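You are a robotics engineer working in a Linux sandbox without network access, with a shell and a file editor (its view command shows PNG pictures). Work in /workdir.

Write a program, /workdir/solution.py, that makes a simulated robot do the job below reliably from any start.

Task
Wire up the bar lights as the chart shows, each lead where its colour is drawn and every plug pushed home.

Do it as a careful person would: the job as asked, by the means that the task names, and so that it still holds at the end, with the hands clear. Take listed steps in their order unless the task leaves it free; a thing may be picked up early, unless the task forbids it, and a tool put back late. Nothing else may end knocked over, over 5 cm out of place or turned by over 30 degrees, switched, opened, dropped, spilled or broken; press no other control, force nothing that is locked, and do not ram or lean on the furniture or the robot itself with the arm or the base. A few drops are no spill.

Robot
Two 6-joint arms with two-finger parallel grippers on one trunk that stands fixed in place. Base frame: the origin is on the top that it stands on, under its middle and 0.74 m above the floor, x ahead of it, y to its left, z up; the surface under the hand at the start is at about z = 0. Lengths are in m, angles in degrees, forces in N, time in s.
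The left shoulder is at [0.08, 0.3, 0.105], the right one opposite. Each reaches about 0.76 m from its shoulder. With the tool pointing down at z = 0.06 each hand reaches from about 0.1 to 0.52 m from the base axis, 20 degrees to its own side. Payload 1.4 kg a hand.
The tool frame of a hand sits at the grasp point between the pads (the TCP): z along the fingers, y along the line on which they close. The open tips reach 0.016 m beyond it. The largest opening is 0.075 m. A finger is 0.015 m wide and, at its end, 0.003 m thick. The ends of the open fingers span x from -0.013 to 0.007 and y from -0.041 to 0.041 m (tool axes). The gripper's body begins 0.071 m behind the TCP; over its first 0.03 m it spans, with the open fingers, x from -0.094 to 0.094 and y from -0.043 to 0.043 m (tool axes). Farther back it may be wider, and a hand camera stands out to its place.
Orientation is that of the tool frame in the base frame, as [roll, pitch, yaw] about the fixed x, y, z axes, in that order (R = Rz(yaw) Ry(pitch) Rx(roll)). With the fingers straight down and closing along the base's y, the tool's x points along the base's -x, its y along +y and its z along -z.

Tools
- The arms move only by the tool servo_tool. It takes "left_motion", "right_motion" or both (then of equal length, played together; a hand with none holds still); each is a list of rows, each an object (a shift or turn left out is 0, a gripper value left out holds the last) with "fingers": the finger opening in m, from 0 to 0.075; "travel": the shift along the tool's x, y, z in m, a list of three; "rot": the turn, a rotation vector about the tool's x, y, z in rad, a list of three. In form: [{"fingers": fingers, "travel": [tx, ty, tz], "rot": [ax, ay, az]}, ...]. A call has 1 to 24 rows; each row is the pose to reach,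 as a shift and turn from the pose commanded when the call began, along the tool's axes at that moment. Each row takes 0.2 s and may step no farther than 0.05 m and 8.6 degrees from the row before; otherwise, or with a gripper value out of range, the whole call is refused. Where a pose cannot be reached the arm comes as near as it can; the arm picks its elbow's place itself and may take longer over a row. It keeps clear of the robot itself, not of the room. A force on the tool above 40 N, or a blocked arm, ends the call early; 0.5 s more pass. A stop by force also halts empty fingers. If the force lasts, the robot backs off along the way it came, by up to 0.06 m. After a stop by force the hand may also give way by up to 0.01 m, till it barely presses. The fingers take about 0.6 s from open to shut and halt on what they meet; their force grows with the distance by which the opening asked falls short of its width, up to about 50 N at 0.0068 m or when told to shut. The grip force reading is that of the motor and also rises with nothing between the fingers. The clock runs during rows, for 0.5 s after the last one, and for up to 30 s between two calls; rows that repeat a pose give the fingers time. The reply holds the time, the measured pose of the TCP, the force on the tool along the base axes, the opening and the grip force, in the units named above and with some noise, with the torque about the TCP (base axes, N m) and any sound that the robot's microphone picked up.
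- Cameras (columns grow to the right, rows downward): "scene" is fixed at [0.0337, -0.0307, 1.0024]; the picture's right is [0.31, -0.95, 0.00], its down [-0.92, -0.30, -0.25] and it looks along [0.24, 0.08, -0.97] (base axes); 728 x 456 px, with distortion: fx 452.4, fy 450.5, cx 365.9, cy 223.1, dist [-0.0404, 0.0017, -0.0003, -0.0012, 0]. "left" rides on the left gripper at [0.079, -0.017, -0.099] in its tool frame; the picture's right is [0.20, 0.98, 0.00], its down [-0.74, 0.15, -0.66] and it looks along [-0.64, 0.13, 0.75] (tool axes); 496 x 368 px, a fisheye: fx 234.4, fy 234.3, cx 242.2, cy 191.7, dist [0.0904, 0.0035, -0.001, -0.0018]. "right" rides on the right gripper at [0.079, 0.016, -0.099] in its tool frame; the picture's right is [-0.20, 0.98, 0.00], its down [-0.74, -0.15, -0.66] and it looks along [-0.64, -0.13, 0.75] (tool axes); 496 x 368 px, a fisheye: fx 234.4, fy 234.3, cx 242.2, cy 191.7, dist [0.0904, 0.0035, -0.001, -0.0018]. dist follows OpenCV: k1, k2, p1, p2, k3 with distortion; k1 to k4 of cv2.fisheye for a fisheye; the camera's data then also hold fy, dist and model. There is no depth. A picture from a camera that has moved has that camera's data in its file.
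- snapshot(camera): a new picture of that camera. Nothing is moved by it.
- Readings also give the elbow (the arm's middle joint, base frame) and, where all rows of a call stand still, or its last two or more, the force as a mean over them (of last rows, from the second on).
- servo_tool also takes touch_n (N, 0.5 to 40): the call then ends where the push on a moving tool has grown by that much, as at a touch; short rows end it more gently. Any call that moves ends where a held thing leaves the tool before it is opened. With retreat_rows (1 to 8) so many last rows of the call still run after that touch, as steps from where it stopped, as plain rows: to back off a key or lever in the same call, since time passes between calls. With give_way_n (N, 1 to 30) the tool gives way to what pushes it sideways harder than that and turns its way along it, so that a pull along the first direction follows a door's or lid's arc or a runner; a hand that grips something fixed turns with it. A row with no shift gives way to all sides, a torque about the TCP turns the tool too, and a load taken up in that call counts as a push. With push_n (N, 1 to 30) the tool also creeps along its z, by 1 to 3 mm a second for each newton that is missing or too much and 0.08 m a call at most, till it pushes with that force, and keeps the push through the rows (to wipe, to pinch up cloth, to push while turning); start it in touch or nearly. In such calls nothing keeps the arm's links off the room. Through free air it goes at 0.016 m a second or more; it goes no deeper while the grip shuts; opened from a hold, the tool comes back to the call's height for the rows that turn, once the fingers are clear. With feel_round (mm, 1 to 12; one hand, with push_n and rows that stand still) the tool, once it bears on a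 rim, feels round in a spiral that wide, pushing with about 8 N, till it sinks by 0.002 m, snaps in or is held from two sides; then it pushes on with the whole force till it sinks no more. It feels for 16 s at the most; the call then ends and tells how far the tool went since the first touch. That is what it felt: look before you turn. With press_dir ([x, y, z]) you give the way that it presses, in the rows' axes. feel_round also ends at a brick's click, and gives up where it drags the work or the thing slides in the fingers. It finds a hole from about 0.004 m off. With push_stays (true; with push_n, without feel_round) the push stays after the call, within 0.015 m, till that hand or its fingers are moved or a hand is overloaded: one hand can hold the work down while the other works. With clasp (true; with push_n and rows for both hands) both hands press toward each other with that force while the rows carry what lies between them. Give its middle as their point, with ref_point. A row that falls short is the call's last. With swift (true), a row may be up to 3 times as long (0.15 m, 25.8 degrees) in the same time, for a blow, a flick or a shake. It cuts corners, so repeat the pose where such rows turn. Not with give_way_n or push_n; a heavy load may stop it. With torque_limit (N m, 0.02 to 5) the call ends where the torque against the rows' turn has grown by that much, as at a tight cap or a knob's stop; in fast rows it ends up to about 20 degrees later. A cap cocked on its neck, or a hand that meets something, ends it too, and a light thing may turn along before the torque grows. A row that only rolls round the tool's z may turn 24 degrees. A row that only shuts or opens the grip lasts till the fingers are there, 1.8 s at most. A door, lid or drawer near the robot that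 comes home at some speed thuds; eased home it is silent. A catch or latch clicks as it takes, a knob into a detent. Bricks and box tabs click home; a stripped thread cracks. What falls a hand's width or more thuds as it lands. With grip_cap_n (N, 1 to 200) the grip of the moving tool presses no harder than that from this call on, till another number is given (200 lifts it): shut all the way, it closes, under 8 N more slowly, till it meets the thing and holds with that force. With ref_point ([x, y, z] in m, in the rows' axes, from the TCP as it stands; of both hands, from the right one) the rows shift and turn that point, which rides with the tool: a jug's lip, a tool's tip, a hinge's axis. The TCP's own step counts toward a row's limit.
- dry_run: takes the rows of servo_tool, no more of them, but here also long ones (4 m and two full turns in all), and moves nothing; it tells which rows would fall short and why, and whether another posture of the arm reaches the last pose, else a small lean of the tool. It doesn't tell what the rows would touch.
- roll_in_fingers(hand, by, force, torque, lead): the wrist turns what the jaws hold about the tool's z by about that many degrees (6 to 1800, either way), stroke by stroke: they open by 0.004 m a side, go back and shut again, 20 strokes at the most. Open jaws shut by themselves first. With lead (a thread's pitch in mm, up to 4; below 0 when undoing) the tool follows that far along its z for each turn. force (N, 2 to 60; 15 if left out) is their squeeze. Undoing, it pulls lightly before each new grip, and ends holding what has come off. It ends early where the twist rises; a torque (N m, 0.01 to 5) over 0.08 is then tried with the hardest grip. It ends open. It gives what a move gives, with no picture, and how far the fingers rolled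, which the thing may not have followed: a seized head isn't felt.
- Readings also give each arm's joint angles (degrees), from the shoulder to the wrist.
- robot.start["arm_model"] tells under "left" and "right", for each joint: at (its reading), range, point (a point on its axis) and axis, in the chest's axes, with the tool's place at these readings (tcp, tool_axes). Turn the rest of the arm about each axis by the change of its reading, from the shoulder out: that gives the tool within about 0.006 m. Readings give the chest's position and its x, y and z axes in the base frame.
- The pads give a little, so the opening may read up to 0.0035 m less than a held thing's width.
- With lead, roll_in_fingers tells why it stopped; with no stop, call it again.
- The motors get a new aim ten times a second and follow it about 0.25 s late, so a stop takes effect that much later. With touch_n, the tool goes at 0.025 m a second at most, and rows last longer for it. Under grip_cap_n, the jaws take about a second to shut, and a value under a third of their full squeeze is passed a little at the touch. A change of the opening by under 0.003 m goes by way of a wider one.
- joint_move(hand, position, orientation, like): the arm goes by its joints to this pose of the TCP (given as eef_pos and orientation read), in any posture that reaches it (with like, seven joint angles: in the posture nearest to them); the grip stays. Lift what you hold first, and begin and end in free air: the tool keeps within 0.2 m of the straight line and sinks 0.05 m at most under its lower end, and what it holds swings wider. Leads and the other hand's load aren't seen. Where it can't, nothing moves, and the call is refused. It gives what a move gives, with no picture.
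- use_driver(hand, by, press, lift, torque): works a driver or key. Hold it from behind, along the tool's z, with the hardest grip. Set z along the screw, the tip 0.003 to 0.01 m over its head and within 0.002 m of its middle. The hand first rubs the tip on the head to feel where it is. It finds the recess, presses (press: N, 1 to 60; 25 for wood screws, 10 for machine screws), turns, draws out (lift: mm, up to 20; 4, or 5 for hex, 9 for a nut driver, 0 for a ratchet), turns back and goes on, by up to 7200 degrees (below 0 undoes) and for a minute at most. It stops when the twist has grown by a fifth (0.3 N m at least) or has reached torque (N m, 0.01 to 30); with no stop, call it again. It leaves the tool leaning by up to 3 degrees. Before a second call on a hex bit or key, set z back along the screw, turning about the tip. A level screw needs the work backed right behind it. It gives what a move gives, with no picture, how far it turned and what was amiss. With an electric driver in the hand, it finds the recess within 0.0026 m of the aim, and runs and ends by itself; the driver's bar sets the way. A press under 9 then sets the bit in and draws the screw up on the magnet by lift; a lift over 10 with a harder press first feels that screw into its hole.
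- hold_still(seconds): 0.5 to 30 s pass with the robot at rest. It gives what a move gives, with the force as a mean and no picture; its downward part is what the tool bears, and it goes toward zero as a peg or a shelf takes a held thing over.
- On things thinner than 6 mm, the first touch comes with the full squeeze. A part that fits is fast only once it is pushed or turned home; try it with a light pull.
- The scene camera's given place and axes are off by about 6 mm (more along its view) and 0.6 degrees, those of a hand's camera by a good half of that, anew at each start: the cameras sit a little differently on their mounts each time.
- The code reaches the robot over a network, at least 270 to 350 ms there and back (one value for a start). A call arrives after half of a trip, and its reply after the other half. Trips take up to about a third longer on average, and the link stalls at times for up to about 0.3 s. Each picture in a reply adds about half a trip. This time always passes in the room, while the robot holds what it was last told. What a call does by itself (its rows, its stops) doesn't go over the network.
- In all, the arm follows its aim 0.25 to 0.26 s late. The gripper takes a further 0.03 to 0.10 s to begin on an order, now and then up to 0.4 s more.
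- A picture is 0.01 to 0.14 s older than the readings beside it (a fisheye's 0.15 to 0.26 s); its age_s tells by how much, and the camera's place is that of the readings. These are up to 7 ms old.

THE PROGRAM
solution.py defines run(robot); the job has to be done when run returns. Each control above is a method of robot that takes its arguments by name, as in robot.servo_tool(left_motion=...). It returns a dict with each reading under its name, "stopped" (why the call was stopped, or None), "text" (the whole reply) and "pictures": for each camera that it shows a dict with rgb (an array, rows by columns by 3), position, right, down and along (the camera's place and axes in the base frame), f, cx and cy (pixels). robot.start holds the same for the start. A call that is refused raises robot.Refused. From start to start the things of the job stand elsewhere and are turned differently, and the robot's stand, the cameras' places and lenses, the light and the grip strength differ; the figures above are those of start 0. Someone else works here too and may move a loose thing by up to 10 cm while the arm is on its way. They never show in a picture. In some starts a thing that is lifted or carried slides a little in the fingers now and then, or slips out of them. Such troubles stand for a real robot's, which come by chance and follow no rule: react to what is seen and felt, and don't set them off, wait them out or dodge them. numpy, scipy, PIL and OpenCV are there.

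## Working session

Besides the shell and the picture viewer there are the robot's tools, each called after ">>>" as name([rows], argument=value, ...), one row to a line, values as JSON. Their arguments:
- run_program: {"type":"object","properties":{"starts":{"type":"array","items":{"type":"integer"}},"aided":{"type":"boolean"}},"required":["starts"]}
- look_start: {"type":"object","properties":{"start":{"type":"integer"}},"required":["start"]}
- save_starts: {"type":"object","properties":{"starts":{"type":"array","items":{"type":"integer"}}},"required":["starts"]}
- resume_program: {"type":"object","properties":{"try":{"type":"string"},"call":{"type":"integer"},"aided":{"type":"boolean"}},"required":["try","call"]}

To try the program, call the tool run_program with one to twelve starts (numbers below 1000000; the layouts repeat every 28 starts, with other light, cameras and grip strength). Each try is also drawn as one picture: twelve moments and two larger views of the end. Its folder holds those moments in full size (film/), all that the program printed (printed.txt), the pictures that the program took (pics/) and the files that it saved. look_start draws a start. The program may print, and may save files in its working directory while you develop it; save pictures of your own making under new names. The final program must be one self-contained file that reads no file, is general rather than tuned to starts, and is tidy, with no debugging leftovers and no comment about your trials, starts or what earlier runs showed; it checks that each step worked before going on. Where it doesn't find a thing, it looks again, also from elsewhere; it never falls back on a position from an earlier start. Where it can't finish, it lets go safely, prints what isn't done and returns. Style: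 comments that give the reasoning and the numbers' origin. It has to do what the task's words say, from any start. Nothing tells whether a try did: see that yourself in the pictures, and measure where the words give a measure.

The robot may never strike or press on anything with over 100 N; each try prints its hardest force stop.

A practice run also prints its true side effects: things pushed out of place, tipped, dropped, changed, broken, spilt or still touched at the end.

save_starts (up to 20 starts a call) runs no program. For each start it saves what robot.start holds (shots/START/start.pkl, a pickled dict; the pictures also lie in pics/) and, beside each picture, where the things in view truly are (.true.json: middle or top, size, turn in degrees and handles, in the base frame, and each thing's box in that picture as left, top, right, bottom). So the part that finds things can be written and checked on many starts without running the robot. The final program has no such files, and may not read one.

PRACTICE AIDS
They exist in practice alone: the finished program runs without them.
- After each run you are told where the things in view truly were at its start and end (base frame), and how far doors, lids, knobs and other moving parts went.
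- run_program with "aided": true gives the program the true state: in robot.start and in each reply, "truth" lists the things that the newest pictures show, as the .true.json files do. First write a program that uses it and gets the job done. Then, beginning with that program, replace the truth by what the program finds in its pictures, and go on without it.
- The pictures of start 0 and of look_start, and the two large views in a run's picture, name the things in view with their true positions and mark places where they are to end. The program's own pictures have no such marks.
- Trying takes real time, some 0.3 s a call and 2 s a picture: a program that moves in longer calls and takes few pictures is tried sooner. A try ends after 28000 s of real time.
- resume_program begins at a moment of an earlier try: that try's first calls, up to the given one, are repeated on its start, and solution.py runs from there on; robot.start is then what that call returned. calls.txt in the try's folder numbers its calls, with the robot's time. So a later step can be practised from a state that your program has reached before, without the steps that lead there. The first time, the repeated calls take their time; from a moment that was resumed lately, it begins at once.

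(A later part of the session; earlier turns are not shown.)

```bash
cd /workdir; cat src/e_job.py | head -520
```

```text
# ------------------------------------------------------------------ grips

class Grip:
    """One way to take a plug from the table. `at` is where the pads' middle comes on the plug's
    axis, and `skew` how far the hand's heading is off the plug's (180: back to front)."""

    def __init__(self, plug, at, lean, roll, skew, gap):
        self.style = at, lean, roll, skew, gap
        self.gap, self.heading = gap, plug.heading + skew
        self.by_cable = at == CABLE_AT
        self.R = attitude(self.heading, lean, roll)
        self.ahead = along_heading(self.heading)
        self.up = np.cross(self.ahead, self.R[:, 1])
        self.corner = plug.centre + at * plug.axis - PAD_AHEAD * self.ahead
        # The pressed fingertips meet the table at a good half of the height that the cameras give.
        self.table = 0.6 * (plug.centre[2] - BODY_RADIUS)

    def pose(self, height, gap=None):
        """The tool's pose with the lower fingertip at `height` over the table."""
        spread = (self.gap if gap is None else gap) / 2 + 0.003
        lowest = self.corner[2] - self.table - spread * abs(self.R[2, 1])
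        return self.corner + self.up * (height - lowest) / self.up[2] - self.R @ FINGERTIP, self.R

    def swept(self):
        """Places where a cable would get under the fingers or between them."""
        outer = self.gap / 2 + 0.005
        across = np.linspace(-outer, outer, 17)
        return (self.corner + np.linspace(-0.004, 0.013, 8)[:, None, None] * self.ahead
                + across[:, None] * np.cross(Z, self.ahead))


def grip_styles():
    """All ways to grip, the best first, with their costs. Only the plain ones leave the plug so that
    it can go straight into a socket; after the others it has to be laid down again, which costs 1."""
    styles = []
    for at, lean, roll, skew, gap in itertools.product(
            (GRIP_AT, GRIP_AT - 0.003, 0.002, 0.008, CABLE_AT), (LEAN, 20, 6), (0, 12, -12, 24, -24, 36, -36),
            (0, 18, -18, 180, 162, 198), (0.03, 0.021)):
        plain = CABLE_AT < at <= GRIP_AT and lean == LEAN and abs(roll) <= 12 and abs(skew) < 90
        cost = ((not plain) + (roll / 40) ** 2 + 0.4 * (skew % 180 != 0) + 0.4 * (skew > 90)
                + 0.15 * (gap < 0.03) + 0.15 * (at != GRIP_AT) + 0.6 * (at == CABLE_AT)
                + 0.002 * abs(lean - 20) * (not plain))
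        styles.append((cost, plain, (at, lean, roll, skew, gap)))
    return sorted(styles, key=lambda style: style[0])


def plain_hold(colour):
    """A plug in tool axes as the plain grip leaves it."""
    R = attitude(0, LEAN)
    return Plug(colour, FINGERTIP + R.T @ [PAD_AHEAD - GRIP_AT, 0, BODY_RADIUS], R.T @ X)


def levelled(held, heading, roll=0.0):
    """Tool axes in which the held plug lies level and points along `heading`."""
    axis = held.axis
    if axis[0] > 0:                                              # gripped back to front
        axis, heading = -axis, heading + 180
    lean = np.degrees(np.arctan2(axis[2], -axis[0]))
    R = attitude(heading, lean, roll)
    return turn(np.cross(R @ axis, along_heading(heading))) @ R


# ------------------------------------------------------------------ the job

# Where each hand looks from, as (x, y, z, heading, lean, roll) for the left one; the right one
# mirrors it. They span the arm's working postures, so that every joint's offset shows.
SURVEY = ((0.36, 0.30, 0.16, 0, 30, 0), (0.42, 0.08, 0.20, -10, 75, 0), (0.33, 0.05, 0.16, 0, 35, 0),
          (0.40, 0.00, 0.13, 0, 30, -15), (0.38, -0.07, 0.10, 0, 30, -20), (0.30, 0.05, 0.14, -60, 15, 0),
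          (0.22, 0.08, 0.13, 0, 0, 0), (0.33, 0.17, 0.13, 0, 0, 0), (0.38, 0.30, 0.10, 0, 30, 0))
# These look down on all of the table that the arm reaches, along and across.
SEARCH = ((0.39, 0.05, 0.12, 0, 12, -10), (0.26, 0.05, 0.13, 0, 0, 0), (0.24, 0.25, 0.13, 0, 0, 0),
          (0.40, 0.27, 0.12, 0, 5, 0), (0.33, 0.42, 0.13, 20, 5, 0), (0.34, 0.16, 0.12, -90, 10, 0),
          (0.20, 0.08, 0.12, -100, 5, 0), (0.37, 0.00, 0.12, -80, 15, 0))
PARKED = (0.26, 0.40, 0.14, 20, 10, 0)
HOVER = 0.06                             # lifts a carried plug over those that are in their sockets
OVERHEAD = 0.115                         # keeps the fingers over the lamps' bulbs
WIDE = 0.075
TRIES = 12                               # grips and searches for each socket


class Setback(Exception):
    """A step didn't work out; its plug is then looked for and tried again."""


class Socket:
    def __init__(self, number, place, colour):
        self.number, self.place, self.colour = number, place, colour
        self.filled, self.tries = False, 0

    def __str__(self):
        return f'socket {self.number + 1} from the left ({self.colour})'


class Job:
    def __init__(self, robot):
        self.robot = robot
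        self.hands = [Hand(robot, 'left'), Hand(robot, 'right')]
        self.working = None              # the hand that isn't parked
        self.sockets, self.devices, self.front_x = [], [], np.inf
        self.views = []                  # the latest pictures, the newest first
        self.moves = 0                   # how often leads have been handled
        self.loose = []                  # plugs believed to lie on the table
        self.last_seen = {}              # for each colour, where one of its plugs last lay
        self.missed = set()              # colours searched for in vain since the last plug went in
        self.failed = []                 # grips that didn't work, as (where, style)
        self.styles = grip_styles()

    # ---------------------------------------------------------- getting about

    def solids(self):
        """The devices, the chart behind them, and the plugs in place with the start of their cables."""
        return self.devices + [(s.place - [0.06, 0.007, 0.012], s.place + [0, 0.007, 0.007])
                               for s in self.sockets if s.filled]

    def travel(self, hand, p, R, gap=None):
        """Take a hand somewhere, well above whatever lies on the table, with the other one parked."""
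        if self.working not in (None, hand):
            self.park(self.working)
        self.working = hand
        layer = (np.array([-2, -2, -1.0]), np.array([2, 2, 0.04]))
        for _ in range(2):
            arrived = hand.travel(p, R, self.solids() + [layer], gap)
            self.check_hold(hand)
            if arrived:
                return
        raise Setback('the arm was stopped on its way')

    def go_to(self, hand, x, y, z, heading, lean, roll):
        self.travel(hand, np.array([x, y * hand.side, z]),
                    attitude(heading * hand.side, lean, roll * hand.side), WIDE)

    def park(self, hand):
        self.go_to(hand, *PARKED)
        self.working = None

    @staticmethod
    def check_hold(hand):
        if hand.held and not hand.holding:
            raise Setback('the plug slipped out of the fingers')
        if hand.held and hand.popped:
            raise Setback('a plug was pulled out of its socket')

    def let_go(self, hand):
        """Open the fingers and rise, having first lowered anything that they hold onto the table."""
        p, R = hand.pose
        if hand.holding:
            p = p - np.clip(p[0] - self.front_x + 0.09, 0, 0.06) * X
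            lowest = (p + hand.points(hand.gap) @ R.T)[:, 2].min()
            hand.move((p, R), (p - max(lowest - 0.002, 0) * Z, R), step=0.012)
        self.moves += hand.held is not None
        hand.held = None
        hand.fingers(max(hand.gap, 0.024))
        p, R = hand.pose
        rise = 0.07 - (p + R @ FINGERTIP)[2]
        if rise > 0.005:
            hand.move((p + rise * unit(Z - R[:, 1] * R[2, 1]), R))

    # ---------------------------------------------------------- looking

    def survey(self):
        """Calibrate both arms, and find the sockets, their colours on the chart, and the plugs."""
        views = [hand.adopt(View(self.robot.start['pictures'][hand.name])) for hand in self.hands]
        for shift in ([0, 0, 0], [-0.03, 0.04, 0.01], [0.01, 0.08, 0.02]):
            for hand in self.hands:
                for pose in SURVEY:
                    self.go_to(hand, *np.add(pose[:3], shift), *pose[3:])
                    views.append(hand.look())
                    keep(views[-1], 'survey') #DEV
            explained = calibrate(self.hands, views)
            places = find_sockets(views) if explained > 0.6 else None
            ahead = [view for view in views if view.tool_R[0, 2] > 0.85]
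            colours = read_chart(ahead, places[:, 0].mean()) if places is not None else None
            note('survey', explained, places if places is None else (places * 1000).round().tolist(), colours) #DEV
            if colours:
                break
            views = views[-2 * len(SURVEY):]
        else:
            raise Setback("the sockets and the chart couldn't be made out")
        # The devices stand in one line, which is better known than each socket's own depth.
        self.front_x, _, level = np.median(places, axis=0)
        places[np.abs(places[:, 0] - self.front_x) < 0.005, 0] = self.front_x
        places[:, 2] = (places[:, 2] + level) / 2
        self.sockets = [Socket(*each) for each in zip(range(8), places, colours)]
        for first, last, left, right, crown in DEVICES:
            x, _, z = places[first:last + 1].mean(0)
            low = np.array([x, places[last, 1] - right, -0.1])
            high = np.array([x + 0.12, places[first, 1] + left, z + ABOVE_SOCKET])
            self.devices += [(low, high)] + [(low + 0.012 * X, high + crown * Z)] * (crown > 0)
        self.devices.append((np.array([self.front_x + 0.11, -1, -0.1]), np.array([2, 1, 0.3])))
        for socket in self.sockets:
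            if not self.serving(socket):
                socket.tries = TRIES
        for view in views:
            if view.tool_R[2, 2] < -0.8:
                self.notice(view)

    def look(self, hand):
        view = hand.look()
        keep(view, 'look') #DEV
        self.notice(view)
        return view

    def trust(self, plug):
        """Near sightings count for more than far ones, and less once leads have been handled since."""
        return plug.score - distance(plug.centre, plug.view.p) - 0.1 * min(self.moves - plug.view.moves, 2)

    def notice(self, view):
        """Bring what is known of the loose plugs up to date with a view."""
        view.moves, view.plugs = self.moves, []
        self.views = [view] + self.views[:15]
        for colour in {s.colour for s in self.sockets if not s.filled}:
            # A plug in a socket or in the fingers looks like one on the table behind it.
            decoys = [s.place - BODY_LENGTH / 2 * X for s in self.sockets if s.filled and s.colour == colour]
            if view.held and view.held.colour == colour:
                decoys.append(view.tool_p + view.tool_R @ view.held.centre)
            seen = [plug for plug in plugs_on_table(view, colour, self.front_x)
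                    if clearance(np.linspace(plug.centre, view.p, 40), self.devices) > 0.001
                    and clearance(plug.centre, self.devices) > 0.004
                    and all(np.linalg.norm(np.cross(unit(plug.centre - view.p), decoy - view.p)) > 0.016
                            for decoy in decoys)]
            view.plugs += seen
            for old in [plug for plug in self.loose if plug.colour == colour]:
                again = nearest(seen, old.centre, 0.025)
                score, shown = plug_scores(view, colour, old.centre[None], old.axis[None])
                if again and self.trust(old) > self.trust(again) and score[0] > 0.3:
                    seen.remove(again)
                elif again or (distance(old.centre, view.p) < 0.3 and shown[0] > 0.95 and score[0] < 0.2):
                    self.forget(old)
            self.loose += seen
        note('   loose', *[f'{p.colour[0]}({p.centre[0]*1000:.0f},{p.centre[1]*1000:.0f},{p.heading:.0f}|{self.trust(p):.2f})' for p in self.loose]) #DEV

    def forget(self, plug):
        self.last_seen[plug.colour] = plug.centre
        self.loose = [other for other in self.loose
                      if other.colour != plug.colour or distance(other.centre, plug.centre) > 0.01]

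    def empty_sockets(self, colour):
        return [s for s in self.sockets if s.colour == colour and not s.filled]

    def loose_plugs(self, colour):
        """The likeliest plugs of a colour, no more than it has empty sockets."""
        plugs = sorted((p for p in self.loose if p.colour == colour), key=self.trust, reverse=True)
        return plugs[:len(self.empty_sockets(colour))]

    def search(self, socket):
        """Look over the table until a plug for this socket shows: first about where one last lay, and
        each time from slightly different places."""
        socket.tries += 1
        near = self.last_seen.get(socket.colour, socket.place)
        shift = 0.025 * along_heading(137 * socket.tries)
        note('== search', socket.colour, near) #DEV
        for hand in sorted(self.hands, key=lambda hand: -hand.side * near[1]):
            for pose in sorted(SEARCH, key=lambda pose: distance(np.array(pose[:3]) * [1, hand.side, 0], near)):
                self.go_to(hand, *(pose[:3] + shift), *pose[3:])
                self.look(hand)
                if self.loose_plugs(socket.colour):
                    return
        self.missed.add(socket.colour)

    def look_again(self, hand, plug, reach):
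        """The plug as a new picture shows it within `reach` of where it was, or None."""
        return nearest([p for p in self.look(hand).plugs if p.colour == plug.colour], plug.centre, reach)

    def look_down_on(self, hand, plug, heading):
        """Look at a plug from right above, where cables in the air hide the least of the table."""
        bearing = heading_of(plug.centre - hand.chain.points[0])
        for lean, way in itertools.product((3, 12, 22, 35), (heading, bearing)):
            # This puts the plug about 17 degrees inside the picture's steepest edge.
            p = plug.centre * [1, 1, 0] + (0.028 - 0.002 * lean) * along_heading(way) + OVERHEAD * Z
            p[0] = min(p[0], self.front_x - 0.01)
            if hand.reach(p, attitude(way, lean)) is not None:
                self.travel(hand, p, attitude(way, lean), WIDE)
                break
        seen = self.look_again(hand, plug, 0.15)
        if seen is None or distance(seen.centre, plug.centre) > 0.025:
            self.forget(plug)
        if seen is None:
            raise Setback("the plug isn't where it was")
        return seen

    # ---------------------------------------------------------- picking up and laying down

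    def way_in(self, hand, socket, held):
        """The tool's axes in which this hand can push that plug into a socket, or None. Rolling the
        hand about the plug brings sockets on the far side within reach, with the elbow well bent."""
        for roll in (0, 10, 20, 30):
            R = levelled(held, 0, -roll * hand.side)
            p = socket.place - R @ held.front
            if (held.axis[0] < 0 and distance(held.centre, FINGERTIP) < 0.025
                    and hand.reach(p, R, 5.0, 52.0) is not None
                    and clearance(p + hand.points(0.014, False) @ R.T, self.devices) > 0.001):
                return R
        return None

    def serving(self, socket):
        """The hands that can bring a plug to this socket, the nearer one first."""
        return [hand for hand in sorted(self.hands, key=lambda hand: -hand.side * socket.place[1])
                if self.way_in(hand, socket, plain_hold(socket.colour)) is not None]

    def cables_round(self, plug):
        return Clutter(self.views, plug.centre - 0.07, plug.centre + 0.07, 0.0015, plug)

    def choose_grip(self, plug, socket, hands, before=None):
        """The hand and grip that take a plug most safely, if possible so as to serve its socket.
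        The grip chosen `before` is kept unless another is clearly better."""
        serving, solids, cables = self.serving(socket) if socket else [], self.solids(), self.cables_round(plug)
        best = np.inf, None, None
        for cost, plain, style in self.styles:
            if cost >= best[0]:
                break
            grip = Grip(plug, *style)
            cost += sum(0.4 + 0.6 * (style == tried) for where, tried in self.failed
                        if distance(where, plug.centre) < 0.015 and tried[0] == style[0])
            cost += 3 * min(1.0, 6 * cables.at(grip.swept(), plug.colour if grip.by_cable else None).mean())
            cost += 0.2 * (before is not None and style[3] != before.style[3])
            stages = [(grip.pose(height), gap) for height, gap in
                      ((0, grip.gap), (0.02, grip.gap), (0.04, grip.gap), (HOVER, grip.gap + 0.016))]
            for hand in hands:
                total = (cost + (plain and hand not in serving) + 0.5 * max(-plug.centre[1] * hand.side, 0)
                         + (0.3 if before else 0.1) * (hand is not self.working))
                if total >= best[0] or abs(hand.swing(plug.centre, grip.heading)) > 135:
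                    continue
                room = min(clearance(p + hand.points(gap) @ R.T, solids) for (p, R), gap in stages)
                total += 150 * max(0.007 - room, 0)
                if room > 0.001 and total < best[0] and all(hand.reach(*stages[k][0]) is not None for k in (0, -1)):
                    best = total, hand, grip
        if best[1] is None:
            self.forget(plug)
            raise Setback('no hand can get at the plug')
        note('  grip', best[1].name, np.round(best[2].style, 3).tolist(), round(best[0], 2)) #DEV
        return best[1:]

    def hover_over(self, plug, socket):
        """Bring a hand over a plug, judging the plug and the grip afresh as it comes nearer.
        Returns the hand, the plug as seen from right above and as seen last, and the grip's style."""
        hand, grip = self.choose_grip(plug, socket, self.hands)
        for hands in (self.hands, self.hands, None):
            above, looked = self.look_down_on(hand, plug, grip.heading), hand
            hand, grip = self.choose_grip(above, socket, hands or [hand], grip)
            moved, plug = distance(above.centre, plug.centre), above
            if hand is looked and moved < 0.04:
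                break
        for last in (False, True):
            p, R = grip.pose(HOVER)
            self.travel(hand, p, R, grip.gap + 0.016)
            seen = self.look_again(hand, plug, 0.02)             # a cable in the air may hide it from here
            plug = ranged(seen, above) if seen else plug
            if last:
                break
            grip = self.choose_grip(plug, socket, [hand], grip)[1]
            if distance(grip.pose(HOVER)[0], p) < 0.02 and angle_between(grip.R, R) < 14:
                break
        return hand, above, plug, grip.style

    def pick_up(self, plug, socket):
        """Take a loose plug. Returns the hand that holds it, and the plug as it lay."""
        hand, above, plug, style = self.hover_over(plug, socket)
        grip, cables = Grip(plug, *style), self.cables_round(plug)
        hand.move(grip.pose(0.045), grip.pose(0.016), gap=grip.gap)
        show(hand, 'low') #DEV
        lag = grip.pose(0.016)[0] - hand.pose[0]
        low = hand.look()
        keep(low, 'low') #DEV

        # This last, slanting view tells best where the plug lies across the fingers.
        def pose_of(d):
            return plug.centre + [d[0], d[1], 0], along_heading(plug.heading + d[2])

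        params, share = fit_outline(low, plug.colour, pose_of, [0.003, 0.003, 3])
        lying = ranged(Plug(plug.colour, *pose_of(params), view=low), above) if share > 0.3 else plug
        score, shown = plug_scores(low, plug.colour, lying.centre[None], lying.axis[None])
        note('   low fit', params[:2] * 1000, params[2], share, score[0], shown[0], lying.centre * 1000) #DEV
        self.failed.append((plug.centre, style))                 # struck out again once the grip has worked
        if score[0] < 0.2 and shown[0] > 0.7:
            raise Setback('the plug has moved')
        self.forget(plug)
        self.moves += 1
        grip = Grip(lying, *style)
        self.close_on(hand, grip, lag)

        # The plug lies on the table, and so does the lower fingertip unless a cable is under it.
        p, R = hand.pose
        table = np.clip((p + R @ FINGERTIP)[2] - 0.0095 * abs(R[2, 1]), grip.table - 0.003, grip.table + 0.002)
        centre = lying.centre * [1, 1, 0] + (table + BODY_RADIUS) * Z
        hand.held = Plug(plug.colour, R.T @ (centre - p) * [1, 0, 1], unit(R.T @ lying.axis * [1, 0, 1]))
        hand.held_gap = hand.gap
        note('   hold', (hand.held.centre - plain_hold('red').centre) @ attitude(0, LEAN).T * 1000, np.degrees(np.arctan2(hand.held.axis[2], -hand.held.axis[0])), 'table', table * 1000) #DEV
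        self.lift(hand, grip, lying, cables)
        self.failed.pop()
        return hand, lying

    def close_on(self, hand, grip, lag):
        """Set the fingertips lightly on the table, so that the pads reach below the plug's middle,
        and shut them. `lag` is how far the hand trails its aim."""
        p, R = grip.pose(0.0)
        hand.press([(p + lag, R, 0 * Z), (p + lag, R, -2 * Z)], grip.corner, 0.007)
        show(hand, 'down') #DEV
        note('   tip', (hand.pose[0] + hand.pose[1] @ FINGERTIP) * 1000, 'off', (hand.pose[0] - p) * 1000) #DEV
        if (hand.pose[0] - p)[2] > 0.007:
            raise Setback('the fingers landed on something')
        # The pads give, so a body of 13 mm reads as 11 to 12, and a cable of 4 mm as 1 to 4.
        width, least, most = (0.004, 0.0008, 0.009) if grip.by_cable else (0.013, 0.009, 0.0135)
        if grip.style[2]:                                        # rolled, the lower finger rises as it shuts
            hand.press([(grip.pose(0.0, width)[0] + lag, R, -2 * Z)], grip.corner, gap=width + 0.003)
        hand.fingers(0.0)
        show(hand, 'shut') #DEV
        if not least < hand.gap < most:
            raise Setback("the fingers didn't close on the plug alone")

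    def lift(self, hand, grip, plug, cables):
        """Raise a gripped plug, having first drawn it out from under any cable that its pin would hook."""
        p, R = hand.pose
        ahead = np.arange(grip.style[0], BODY_LENGTH / 2 + PIN_LENGTH[plug.colour], 0.001)[:, None] * plug.axis
        crossed = [cables.at(plug.centre + ahead + side * np.cross(Z, plug.axis)).max() > 0.5
                   for side in (-0.011, 0.011)]
        path = []
        if all(crossed):
            for back in (0.01, 0.02, 0.03, 0.04):
                there = p - back * plug.axis + 0.003 * Z
                if (clearance(there + hand.points(hand.gap) @ R.T, self.solids()) < 0.003
                        or hand.reach(there + HOVER * grip.up, R) is None):
                    break
                path = [(there, R)]
        note('   crossed', crossed, len(path)) #DEV
        hand.move(*path, ((path[0][0] if path else p) + HOVER * grip.up, R), step=0.015)
        show(hand, 'lifted') #DEV
        self.check_hold(hand)

    def choose_spot(self, hand, lay, socket, snagged, before=None):
        """A bare place near where the held plug `lay`, from which a hand that serves the socket can
        take it with the plain grip. Returns the plug as it will lie there, and the tool's pose."""
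        held, takers, solids = hand.held, self.serving(socket), self.solids()
        x, y, heading = (a.ravel() for a in np.meshgrid(
            self.front_x - np.arange(0.12, 0.25, 0.02), np.arange(-0.32, 0.33, 0.02), np.arange(-135.0, 136, 15)))
        centres = np.c_[x, y, np.full(len(x), BODY_RADIUS)]
        # Once it is let go, the springy cable turns the plug nearly halfway back to how it lay.
        rest = heading + 0.4 * wrap(lay.heading - heading)
        axes = np.array([along_heading(h) for h in (heading + rest) / 2])
        along, across = (a.reshape(-1, 1) for a in np.meshgrid(np.arange(-0.032, 0.033, 0.004),
                                                               np.arange(-0.024, 0.025, 0.006)))
        area = centres[:, None] + along * axes[:, None] + across * np.cross(Z, axes)[:, None]
        cables = Clutter(self.views, centres.min(0) - 0.05, centres.max(0) + 0.05, 0.003)
        # A hand turns by up to 118 degrees from its arm's bearing, and grips well within 0.5 m.
        awkward = [0.01 * np.maximum(np.abs(taker.swing(centres, rest)) - 85, 0)
                   + 5 * np.maximum(distance(centres, taker.chain.points[0]) - 0.46, 0) for taker in takers]
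        costs = (distance(centres, lay.centre) + 0.5 * distance(centres, socket.place) + np.min(awkward, axis=0)
                 + 0.0007 * np.abs(wrap(lay.heading - heading)) + 0.0005 * np.abs(rest)
                 + 5 * cables.at(area, held.colour).mean(1))
        if before:
            costs += 0.08 * ((distance(centres, before.centre) > 0.025) | (np.abs(wrap(rest - before.heading)) > 5))
        for other in self.loose:
            costs += distance(centres, other.centre) < 0.055
        if snagged:                                              # just far enough to get out from under it
            costs += 5 * np.abs(distance(centres, lay.centre) - 0.06) + 0.003 * np.abs(wrap(lay.heading - heading))
        for colour, length in ((held.colour, 0.4), (snagged, 0.52)):     # a lead is 0.55 m long
            costs += 2 * (sum(distance(centres, s.place) for s in self.sockets
                              if s.filled and s.colour == colour) > length)
        feasible = np.abs(hand.swing(centres, heading + 180 * (held.axis[0] > 0))) < 115
        for k in np.flatnonzero(feasible)[np.argsort(costs[feasible])]:
            R = levelled(held, heading[k])
            p = centres[k] - R @ held.centre
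            p[2] = max(p[2], -(R @ FINGERTIP)[2])
            if (all(hand.reach(p + height * Z, R) is not None for height in (0, HOVER))
                    and clearance(p + hand.points(0.03) @ R.T, solids) > 0.008):
                note('  spot', centres[k], heading[k], rest[k], round(costs[k], 2)) #DEV
                return Plug(held.colour, centres[k], along_heading(rest[k]), 0.7, self.views[0]), p, R
        raise Setback('no place to lay the plug down')

    def lay_down(self, hand, lay, socket, snagged):
        """Put the held plug on a bare spot. Returns it as it then lies."""
        spot, p, R = self.choose_spot(hand, lay, socket, snagged)
        self.travel(hand, p + HOVER * Z, R)
        self.look(hand)
        spot, p, R = self.choose_spot(hand, lay, socket, snagged, spot)
        self.travel(hand, p + HOVER * Z, R)
        hand.move((p + 0.015 * Z, R), (p - 0.001 * Z, R), step=0.012)
        show(hand, 'laid') #DEV
        hand.held = None
        self.moves += 1
        hand.fingers(0.03)
        hand.move((p + HOVER * Z, R), gap=0.045)
        plug = self.look_again(hand, spot, 0.05)
        if plug is None:
            self.loose.append(spot)
        return plug or spot

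    # ---------------------------------------------------------- plugging in

    def line_up(self, hand, socket):
        """Hold the plug beside and above its socket, where the camera sees both past the fingers, and
        measure both there, so that what is left of the arm's errors cancels. Returns the socket's
        place as this arm has it, or None if the plug doesn't sit well in the fingers."""
        R, place, held = self.way_in(hand, socket, hand.held), None, None
        if R is None:
            return None
        for aside in (0.04, 0.075, -0.06):
            p = (socket.place - (PIN_LENGTH[socket.colour] + 0.022) * X + 0.032 * Z
                 + aside * hand.side * Y - R @ hand.held.front)
            if hand.reach(p, R) is None:
                continue
            self.travel(hand, p, R)
            view = self.look(hand)
            held = held or measure_held(view, hand.held)
            ray = ring_ray(view, socket.place)
            if place is None and ray is not None:
                # One sighting is good to about 1 mm, and the survey is hardly worse.
                seen = view.p + ray * (socket.place[0] - view.p[0]) / ray[0]
                place = 0.4 * socket.place + 0.6 * seen
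                note('   ring', (seen - socket.place) * 1000) #DEV
            if held and place is not None:
                break
        hand.held = held or hand.held
        note('   held', bool(held), (hand.held.centre - plain_hold('red').centre) @ attitude(0, LEAN).T * 1000, np.degrees(np.arctan2(hand.held.axis[2], -hand.held.axis[0]))) #DEV
        if self.way_in(hand, socket, hand.held) is None:
            return None
        return socket.place if place is None else place

    def shortfall(self, hand, place):
        """From the held plug's shoulder to where it is when home."""
```

```bash
cd /workdir; sed -n 520,742p src/e_job.py; cat src/z_dev.py src/t_res.py
```

```text
        """From the held plug's shoulder to where it is when home."""
        p, R = hand.pose
        return place - p - R @ hand.held.front

    def approach(self, hand, place, R):
        """Lead the pin at the socket until something holds it back. Returns the aim for the tool
        that would then have the plug home."""
        pin, home = PIN_LENGTH[hand.held.colour], place - R @ hand.held.front
        # Friction makes the hand trail its aim by a steady 1 to 3 mm as long as it keeps going the
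        # same way. So it comes in short steps, and that lag is measured and added to the aim.
        lag = np.zeros(3)
        for away, gain in ((0.016, 0.0), (0.0105, 0.9), (0.006, 0.5), (0.003, 0.4), (0.001, 0.4),
                           (-0.004, 0.3), (-0.008, 0.3), (-0.012, 0.0)):
            hand.move((home + lag - (pin + away) * X, R), step=0.012)
            miss = self.shortfall(hand, place) - (pin + away) * X
            note('    near', away, (self.shortfall(hand, place) - pin * X) * 1000) #DEV
            self.check_hold(hand)
            if away < 0 and miss[0] > 0.0025:
                break
            lag += gain * miss * [away > 0.002, 1, 1]
        return home + lag

    def insert(self, hand, place, R):
        """Find the hole with the pin and push the plug home."""
        pin, home = PIN_LENGTH[hand.held.colour], self.approach(hand, place, R)
        touch = home - (self.shortfall(hand, place)[0] - 0.003) * X
        # The hole's chamfer takes a pin from 2 mm off. If that fails, the tip circles on the face.
        circling = [(touch + 0.00028 * (k + 8) * np.array([0, np.cos(0.8 * k), np.sin(0.8 * k)]), R, X)
                    for k in range(16)]
        for search in ([], circling):
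            if search:
                hand.press([(touch, R, 0 * X)] + search + [(touch, R, X)], place)
                note('    circled', (self.shortfall(hand, place) - pin * X) * 1000, hand.force) #DEV
            hand.press([(touch, R, X), (home, R, 3 * X), (home, R, 6 * X)], place, 0.012)
            note('    6N', (self.shortfall(hand, place) - pin * X) * 1000, hand.force, hand.snapped) #DEV
            # With 6 N on it the arm flexes, and a pin on the face reads as 2 to 5 mm deep.
            if search or self.shortfall(hand, place)[0] < pin - 0.005:
                self.push_home(hand, place, R, (17, 22, 26) if search else (17, 22))
            if hand.snapped:
                return

    def push_home(self, hand, place, R, forces):
        """Push harder and harder until the socket snaps, which takes about 15 N."""
        home = place - R @ hand.held.front - self.shortfall(hand, place) * [0, 1, 1]
        for force in forces:
            # Each push eases off within its call, as an arm that ends a call straining counts as blocked.
            ended = hand.press([(home, R, force * X)] * 3 + [(home, R, 0 * X)], place, 0.025)
            note('    push', force, self.shortfall(hand, place) * 1000, hand.force, hand.snapped, np.degrees(turn_of(hand.pose[1] @ R.T))) #DEV
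            self.check_hold(hand)
            if hand.snapped or not ended:
                return

    def withdraw(self, hand, socket, place, R):
        """Pull lightly, and draw the pin out if it comes. Returns whether it did."""
        here = place - R @ hand.held.front - self.shortfall(hand, place) * [0, 1, 1]
        hand.press([(here, R, 0 * X), (here, R, -5 * X)], place, 0.012)
        note('    pulled', self.shortfall(hand, place) * 1000, hand.force) #DEV
        if self.shortfall(hand, place)[0] < 0.006:
            hand.press([(here, R, 0 * X)], place)
            return False
        hand.move((here - (PIN_LENGTH[socket.colour] + 0.02) * X, R))
        return True

    def release(self, hand, socket):
        """Let go of a plug in its socket. Returns how far it is then seen to stand out, or None."""
        hand.held, socket.filled = None, True
        self.moves += 1
        hand.fingers(0.026)
        p, R = hand.pose
        up = np.cross(X, R[:, 1])
        hand.move((p + 0.02 * up - 0.003 * X, R), (p + 0.045 * up + 0.015 * Z - 0.003 * X, R))
        hand.fingers(0.05)
        return standing_out(self.look(hand), socket.colour, socket.place)

    def push_again(self, socket, short):
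        """Take hold of a plug that stands out of its socket and push it home."""
        held = plain_hold(socket.colour)
        hand = self.serving(socket)[0]
        R = self.way_in(hand, socket, held)
        p, up = socket.place - short * X - R @ held.front, np.cross(X, R[:, 1])
        note('== push again', socket, short) #DEV
        self.travel(hand, p + 0.05 * up, R, 0.028)
        hand.move((p + 0.012 * up, R))
        hand.move((2 * p + 0.012 * up - hand.pose[0], R), step=0.007)
        hand.fingers(0.0)
        if hand.gap < 0.009:
            socket.filled = False
            raise Setback("the fingers didn't close on the plug in its socket")
        hand.held, hand.held_gap, hand.snapped = held, hand.gap, False
        self.push_home(hand, socket.place, R, (17, 22))
        return self.release(hand, socket)

    def plug_in(self, hand, socket):
        """Put the held plug into a socket and let go of it. Returns False if it is still in the hand."""
        for _ in range(2):
            place = self.line_up(hand, socket)
            if place is None:
                return False
            R, hand.snapped = self.way_in(hand, socket, hand.held), False
            self.insert(hand, place, R)
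            if hand.snapped or not self.withdraw(hand, socket, place, R):
                short = self.release(hand, socket)
                if short is not None and short > (0.004 if hand.snapped else 0.002):
                    short = self.push_again(socket, short)
                if short is None and not hand.snapped:
                    socket.filled = False
                    raise Setback("the plug didn't stay in the socket")
                self.missed.clear()
                note('** IN', socket) #DEV
                return True
        return False

    # ---------------------------------------------------------- the order of the work

    def socket_for(self, plug):
        """Of a lead's two sockets, the plug that goes first takes the one on the side that its cable
        comes from; the other plug then passes in front of it and the lead makes no loop."""
        return min(self.empty_sockets(plug.colour), key=lambda s: (s.tries >= TRIES, s.place[1] * plug.axis[1]))

    def beneath(self, socket, plug):
        """Another loose plug that would be hard to get at once this socket is filled, if any."""
        for colour in COLOURS:
            for other in self.loose_plugs(colour):
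                if (other is not plug and other.centre[0] > self.front_x - 0.085
                        and abs(other.centre[1] - socket.place[1]) < 0.04):
                    return other
        return None

    def next_plug(self, colours):
        """Deal with one plug. A lead that is begun is finished first; then come the plugs nearest to
        the devices, before cables hang over them."""
        def urgency(plug):
            begun = len(self.empty_sockets(plug.colour)) == 1
            return plug.centre[0] + 0.15 * begun - 0.04 * max(self.socket_for(plug).tries - 2, 0)

        plug = max((plug for colour in colours for plug in self.loose_plugs(colour)), key=urgency)
        other = self.beneath(self.socket_for(plug), plug)
        if other and self.socket_for(other).tries < 4:
            plug = other
        socket = self.socket_for(plug)
        aside = self.beneath(socket, plug) is not None and socket.tries < 2
        note(f'== {socket} try {socket.tries} plug', plug.centre, plug.heading, 'aside' * aside) #DEV
        for _ in range(3):
            socket.tries += 1
            hand, lay = self.pick_up(plug, None if aside else socket)
            snagged = snagged_lead(self.look(hand))
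            note('!! snagged', snagged) if snagged else None #DEV
            if not aside and not snagged and self.plug_in(hand, socket):
                return
            plug = self.lay_down(hand, lay, socket, snagged)
            if aside:
                return

    def inspect(self):
        """Look at every plug from above, and push again any that stands out."""
        view = None
        for hand in self.hands:
            hand.popped = False
        for socket in [s for s in self.sockets if s.filled]:
            empty = False
            for aside in (-0.025, 0.03, -0.05):
                y = socket.place[1] + aside
                if view is None or abs(view.p[1] - socket.place[1]) > 0.05 or aside != -0.025:
                    hand = self.hands[int(y < 0)]
                    self.travel(hand, np.array([self.front_x - 0.02, y, OVERHEAD]),
                                attitude(0, 20, -10 * hand.side * (abs(y) < 0.1)), WIDE)
                    view = self.look(hand)
                short = standing_out(view, socket.colour, socket.place)
                empty = ring_ray(view, socket.place) is not None and short is None
                note('   inspect', socket, short, empty) #DEV
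                if empty or short is not None and short < 0.004:
                    break
            socket.filled = not empty
            if short is not None and short >= 0.004:
                self.push_again(socket, short)
                view = None

    def step(self):
        """Do the next thing that is due. Returns False when nothing more can be done."""
        wanted = [s for s in self.sockets if not s.filled and s.tries < TRIES]
        colours = {s.colour for s in wanted if self.loose_plugs(s.colour)}
        unseen = [s for s in wanted if s.colour not in colours and not (colours and s.colour in self.missed)]
        if any(hand.popped for hand in self.hands):
            self.inspect()
        elif unseen:
            self.search(min(unseen, key=lambda s: s.tries))
        elif colours:
            self.next_plug(colours)
        else:
            note('== inspect') #DEV
            self.inspect()
            return any(not s.filled and s.tries < TRIES for s in self.sockets)
        return True

    def wire_up(self):
        self.survey()
        for _ in range(len(self.sockets) * TRIES):
            try:
                if not self.step():
                    return
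            except Setback as setback:
                print(f'Trying again: {setback}.')
                note('!! SETBACK', setback) #DEV
                if self.working:
                    self.let_go(self.working)
                    self.look(self.working)


def run(robot):
    job = Job(robot)
    try:
        job.wire_up()
    except (Setback, robot.Refused) as trouble:
        print(f'Gave up: {trouble}.')
    if job.working:
        with contextlib.suppress(Setback, robot.Refused):
            job.let_go(job.working)
            job.park(job.working)
    if not job.sockets:
        print('Not done: no lead is plugged in.')
    for socket in job.sockets:
        if not socket.filled:
            print(f'Not done: {socket} has no plug pushed home.')


import pickle, time, traceback
TRUTH=[None]; T0=time.time(); LIMIT=[1800,560]
TXT=open('log.txt','w',buffering=1); LOGF=open('log.pkl','wb'); NV=[0]; RB=[None]; NC=[0]
np.set_printoptions(precision=3,suppress=True,linewidth=250)
def note(*a): print(*[x.round(1) if isinstance(x,np.ndarray) and np.abs(x).max()>1.5 else (round(float(x),3) if isinstance(x,float) else x) for x in a],file=TXT)
def show(h,tag):
    r=h.reply; p,R=h.pose
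    note(f"  {tag:7s} t={r['t']} c={NC[0]} p={(p*1000).round(1)} lag={((h.aim_p-h.read_p)*1000).round(1)} F={h.force} gap={h.gap}")
def keep(v,tag):
    d={k:x for k,x in v.__dict__.items() if k not in('hand','free','colour_maps','body_maps','plugs','held','rgb')}
    d['held']=v.held and (v.held.colour,v.held.centre,v.held.axis); d['png']=cv2.imencode('.png',v.rgb)[1]
    pickle.dump(dict(tag=tag,hand=v.hand.name,errors=v.hand.errors,call=NC[0],truth=TRUTH[0],**d),LOGF); LOGF.flush()
    if tag!='survey': note(f'  [view {NV[0]} {v.hand.name[0]} {tag} c={NC[0]}]',v.tool_p*1000)
    NV[0]+=1
JL=open('joints.pkl','wb')
def jlog(h,part,r): pickle.dump(dict(hand=h.name,call=NC[0],rows=part,q=h.q,read=(h.read_p,h.read_R),force=h.force,stopped=r['stopped'],held=bool(h.held),t=r['t']),JL); JL.flush()
class _Spy:
    def __init__(s,r): s.r=r; s.start=r.start; s.Refused=r.Refused
    def snapshot(s,**k):
        if time.time()-T0>LIMIT[0] or NC[0]>LIMIT[1]: raise RuntimeError('dev cut-off')
        NC[0]+=1; r=s.r.snapshot(**k); TRUTH[0]=[(t['name'],t['centre']) for t in r.get('truth') or [] if 'plug' in t['name']]; return r
    def joint_move(s,**k):
        NC[0]+=1; note('      ** resync',k['hand']); return s.r.joint_move(**k)
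    def servo_tool(s,**k):
        NC[0]+=1; r=s.r.servo_tool(**k)
        ex=[f'{a}' if b is True else f'{a}: {b}' for a,b in r.items() if a not in('text','truth','pictures','t','stops so far') and b is not None and not a.startswith(('left_','right_','chest','stopped in')) and 'allow a turn' not in a]
        if ex: note('      ** call',NC[0],r['t'],str(ex)[:260])
        return r
_run=run
def run(robot):
    pickle.dump(robot.start,open('start.pkl','wb')); t=time.time()
    try: _run(_Spy(robot))
    except Exception: note(traceback.format_exc()); raise
    finally: note('END real',time.time()-t,'cpu',time.process_time())

def resumed(robot,run,call):
    """hands as they were after that call of that run"""
    D='/workdir/runs/'+run; st=pickle.load(open(D+'/start.pkl','rb')); sp=_Spy(robot); now=robot.start; sp.start=st
    job=Job(sp); NC[0]=call
    def recs(f):
        f=open(f,'rb')
        while True:
            try: yield pickle.load(f)
            except EOFError: return
    for h in job.hands:
        h.errors=[d['errors'] for d in recs(D+'/log.pkl') if d['hand']==h.name][-1] if h.name in [d['hand'] for d in recs(D+'/log.pkl') if d['tag']!='survey'] else h.errors
        d=[d for d in recs(D+'/joints.pkl') if d['hand']==h.name and d['call']<=call][-1]
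        h.aim_p,h.aim_R,h.aim_gap=d['rows'][-1]; h.take(now)
    return job
```

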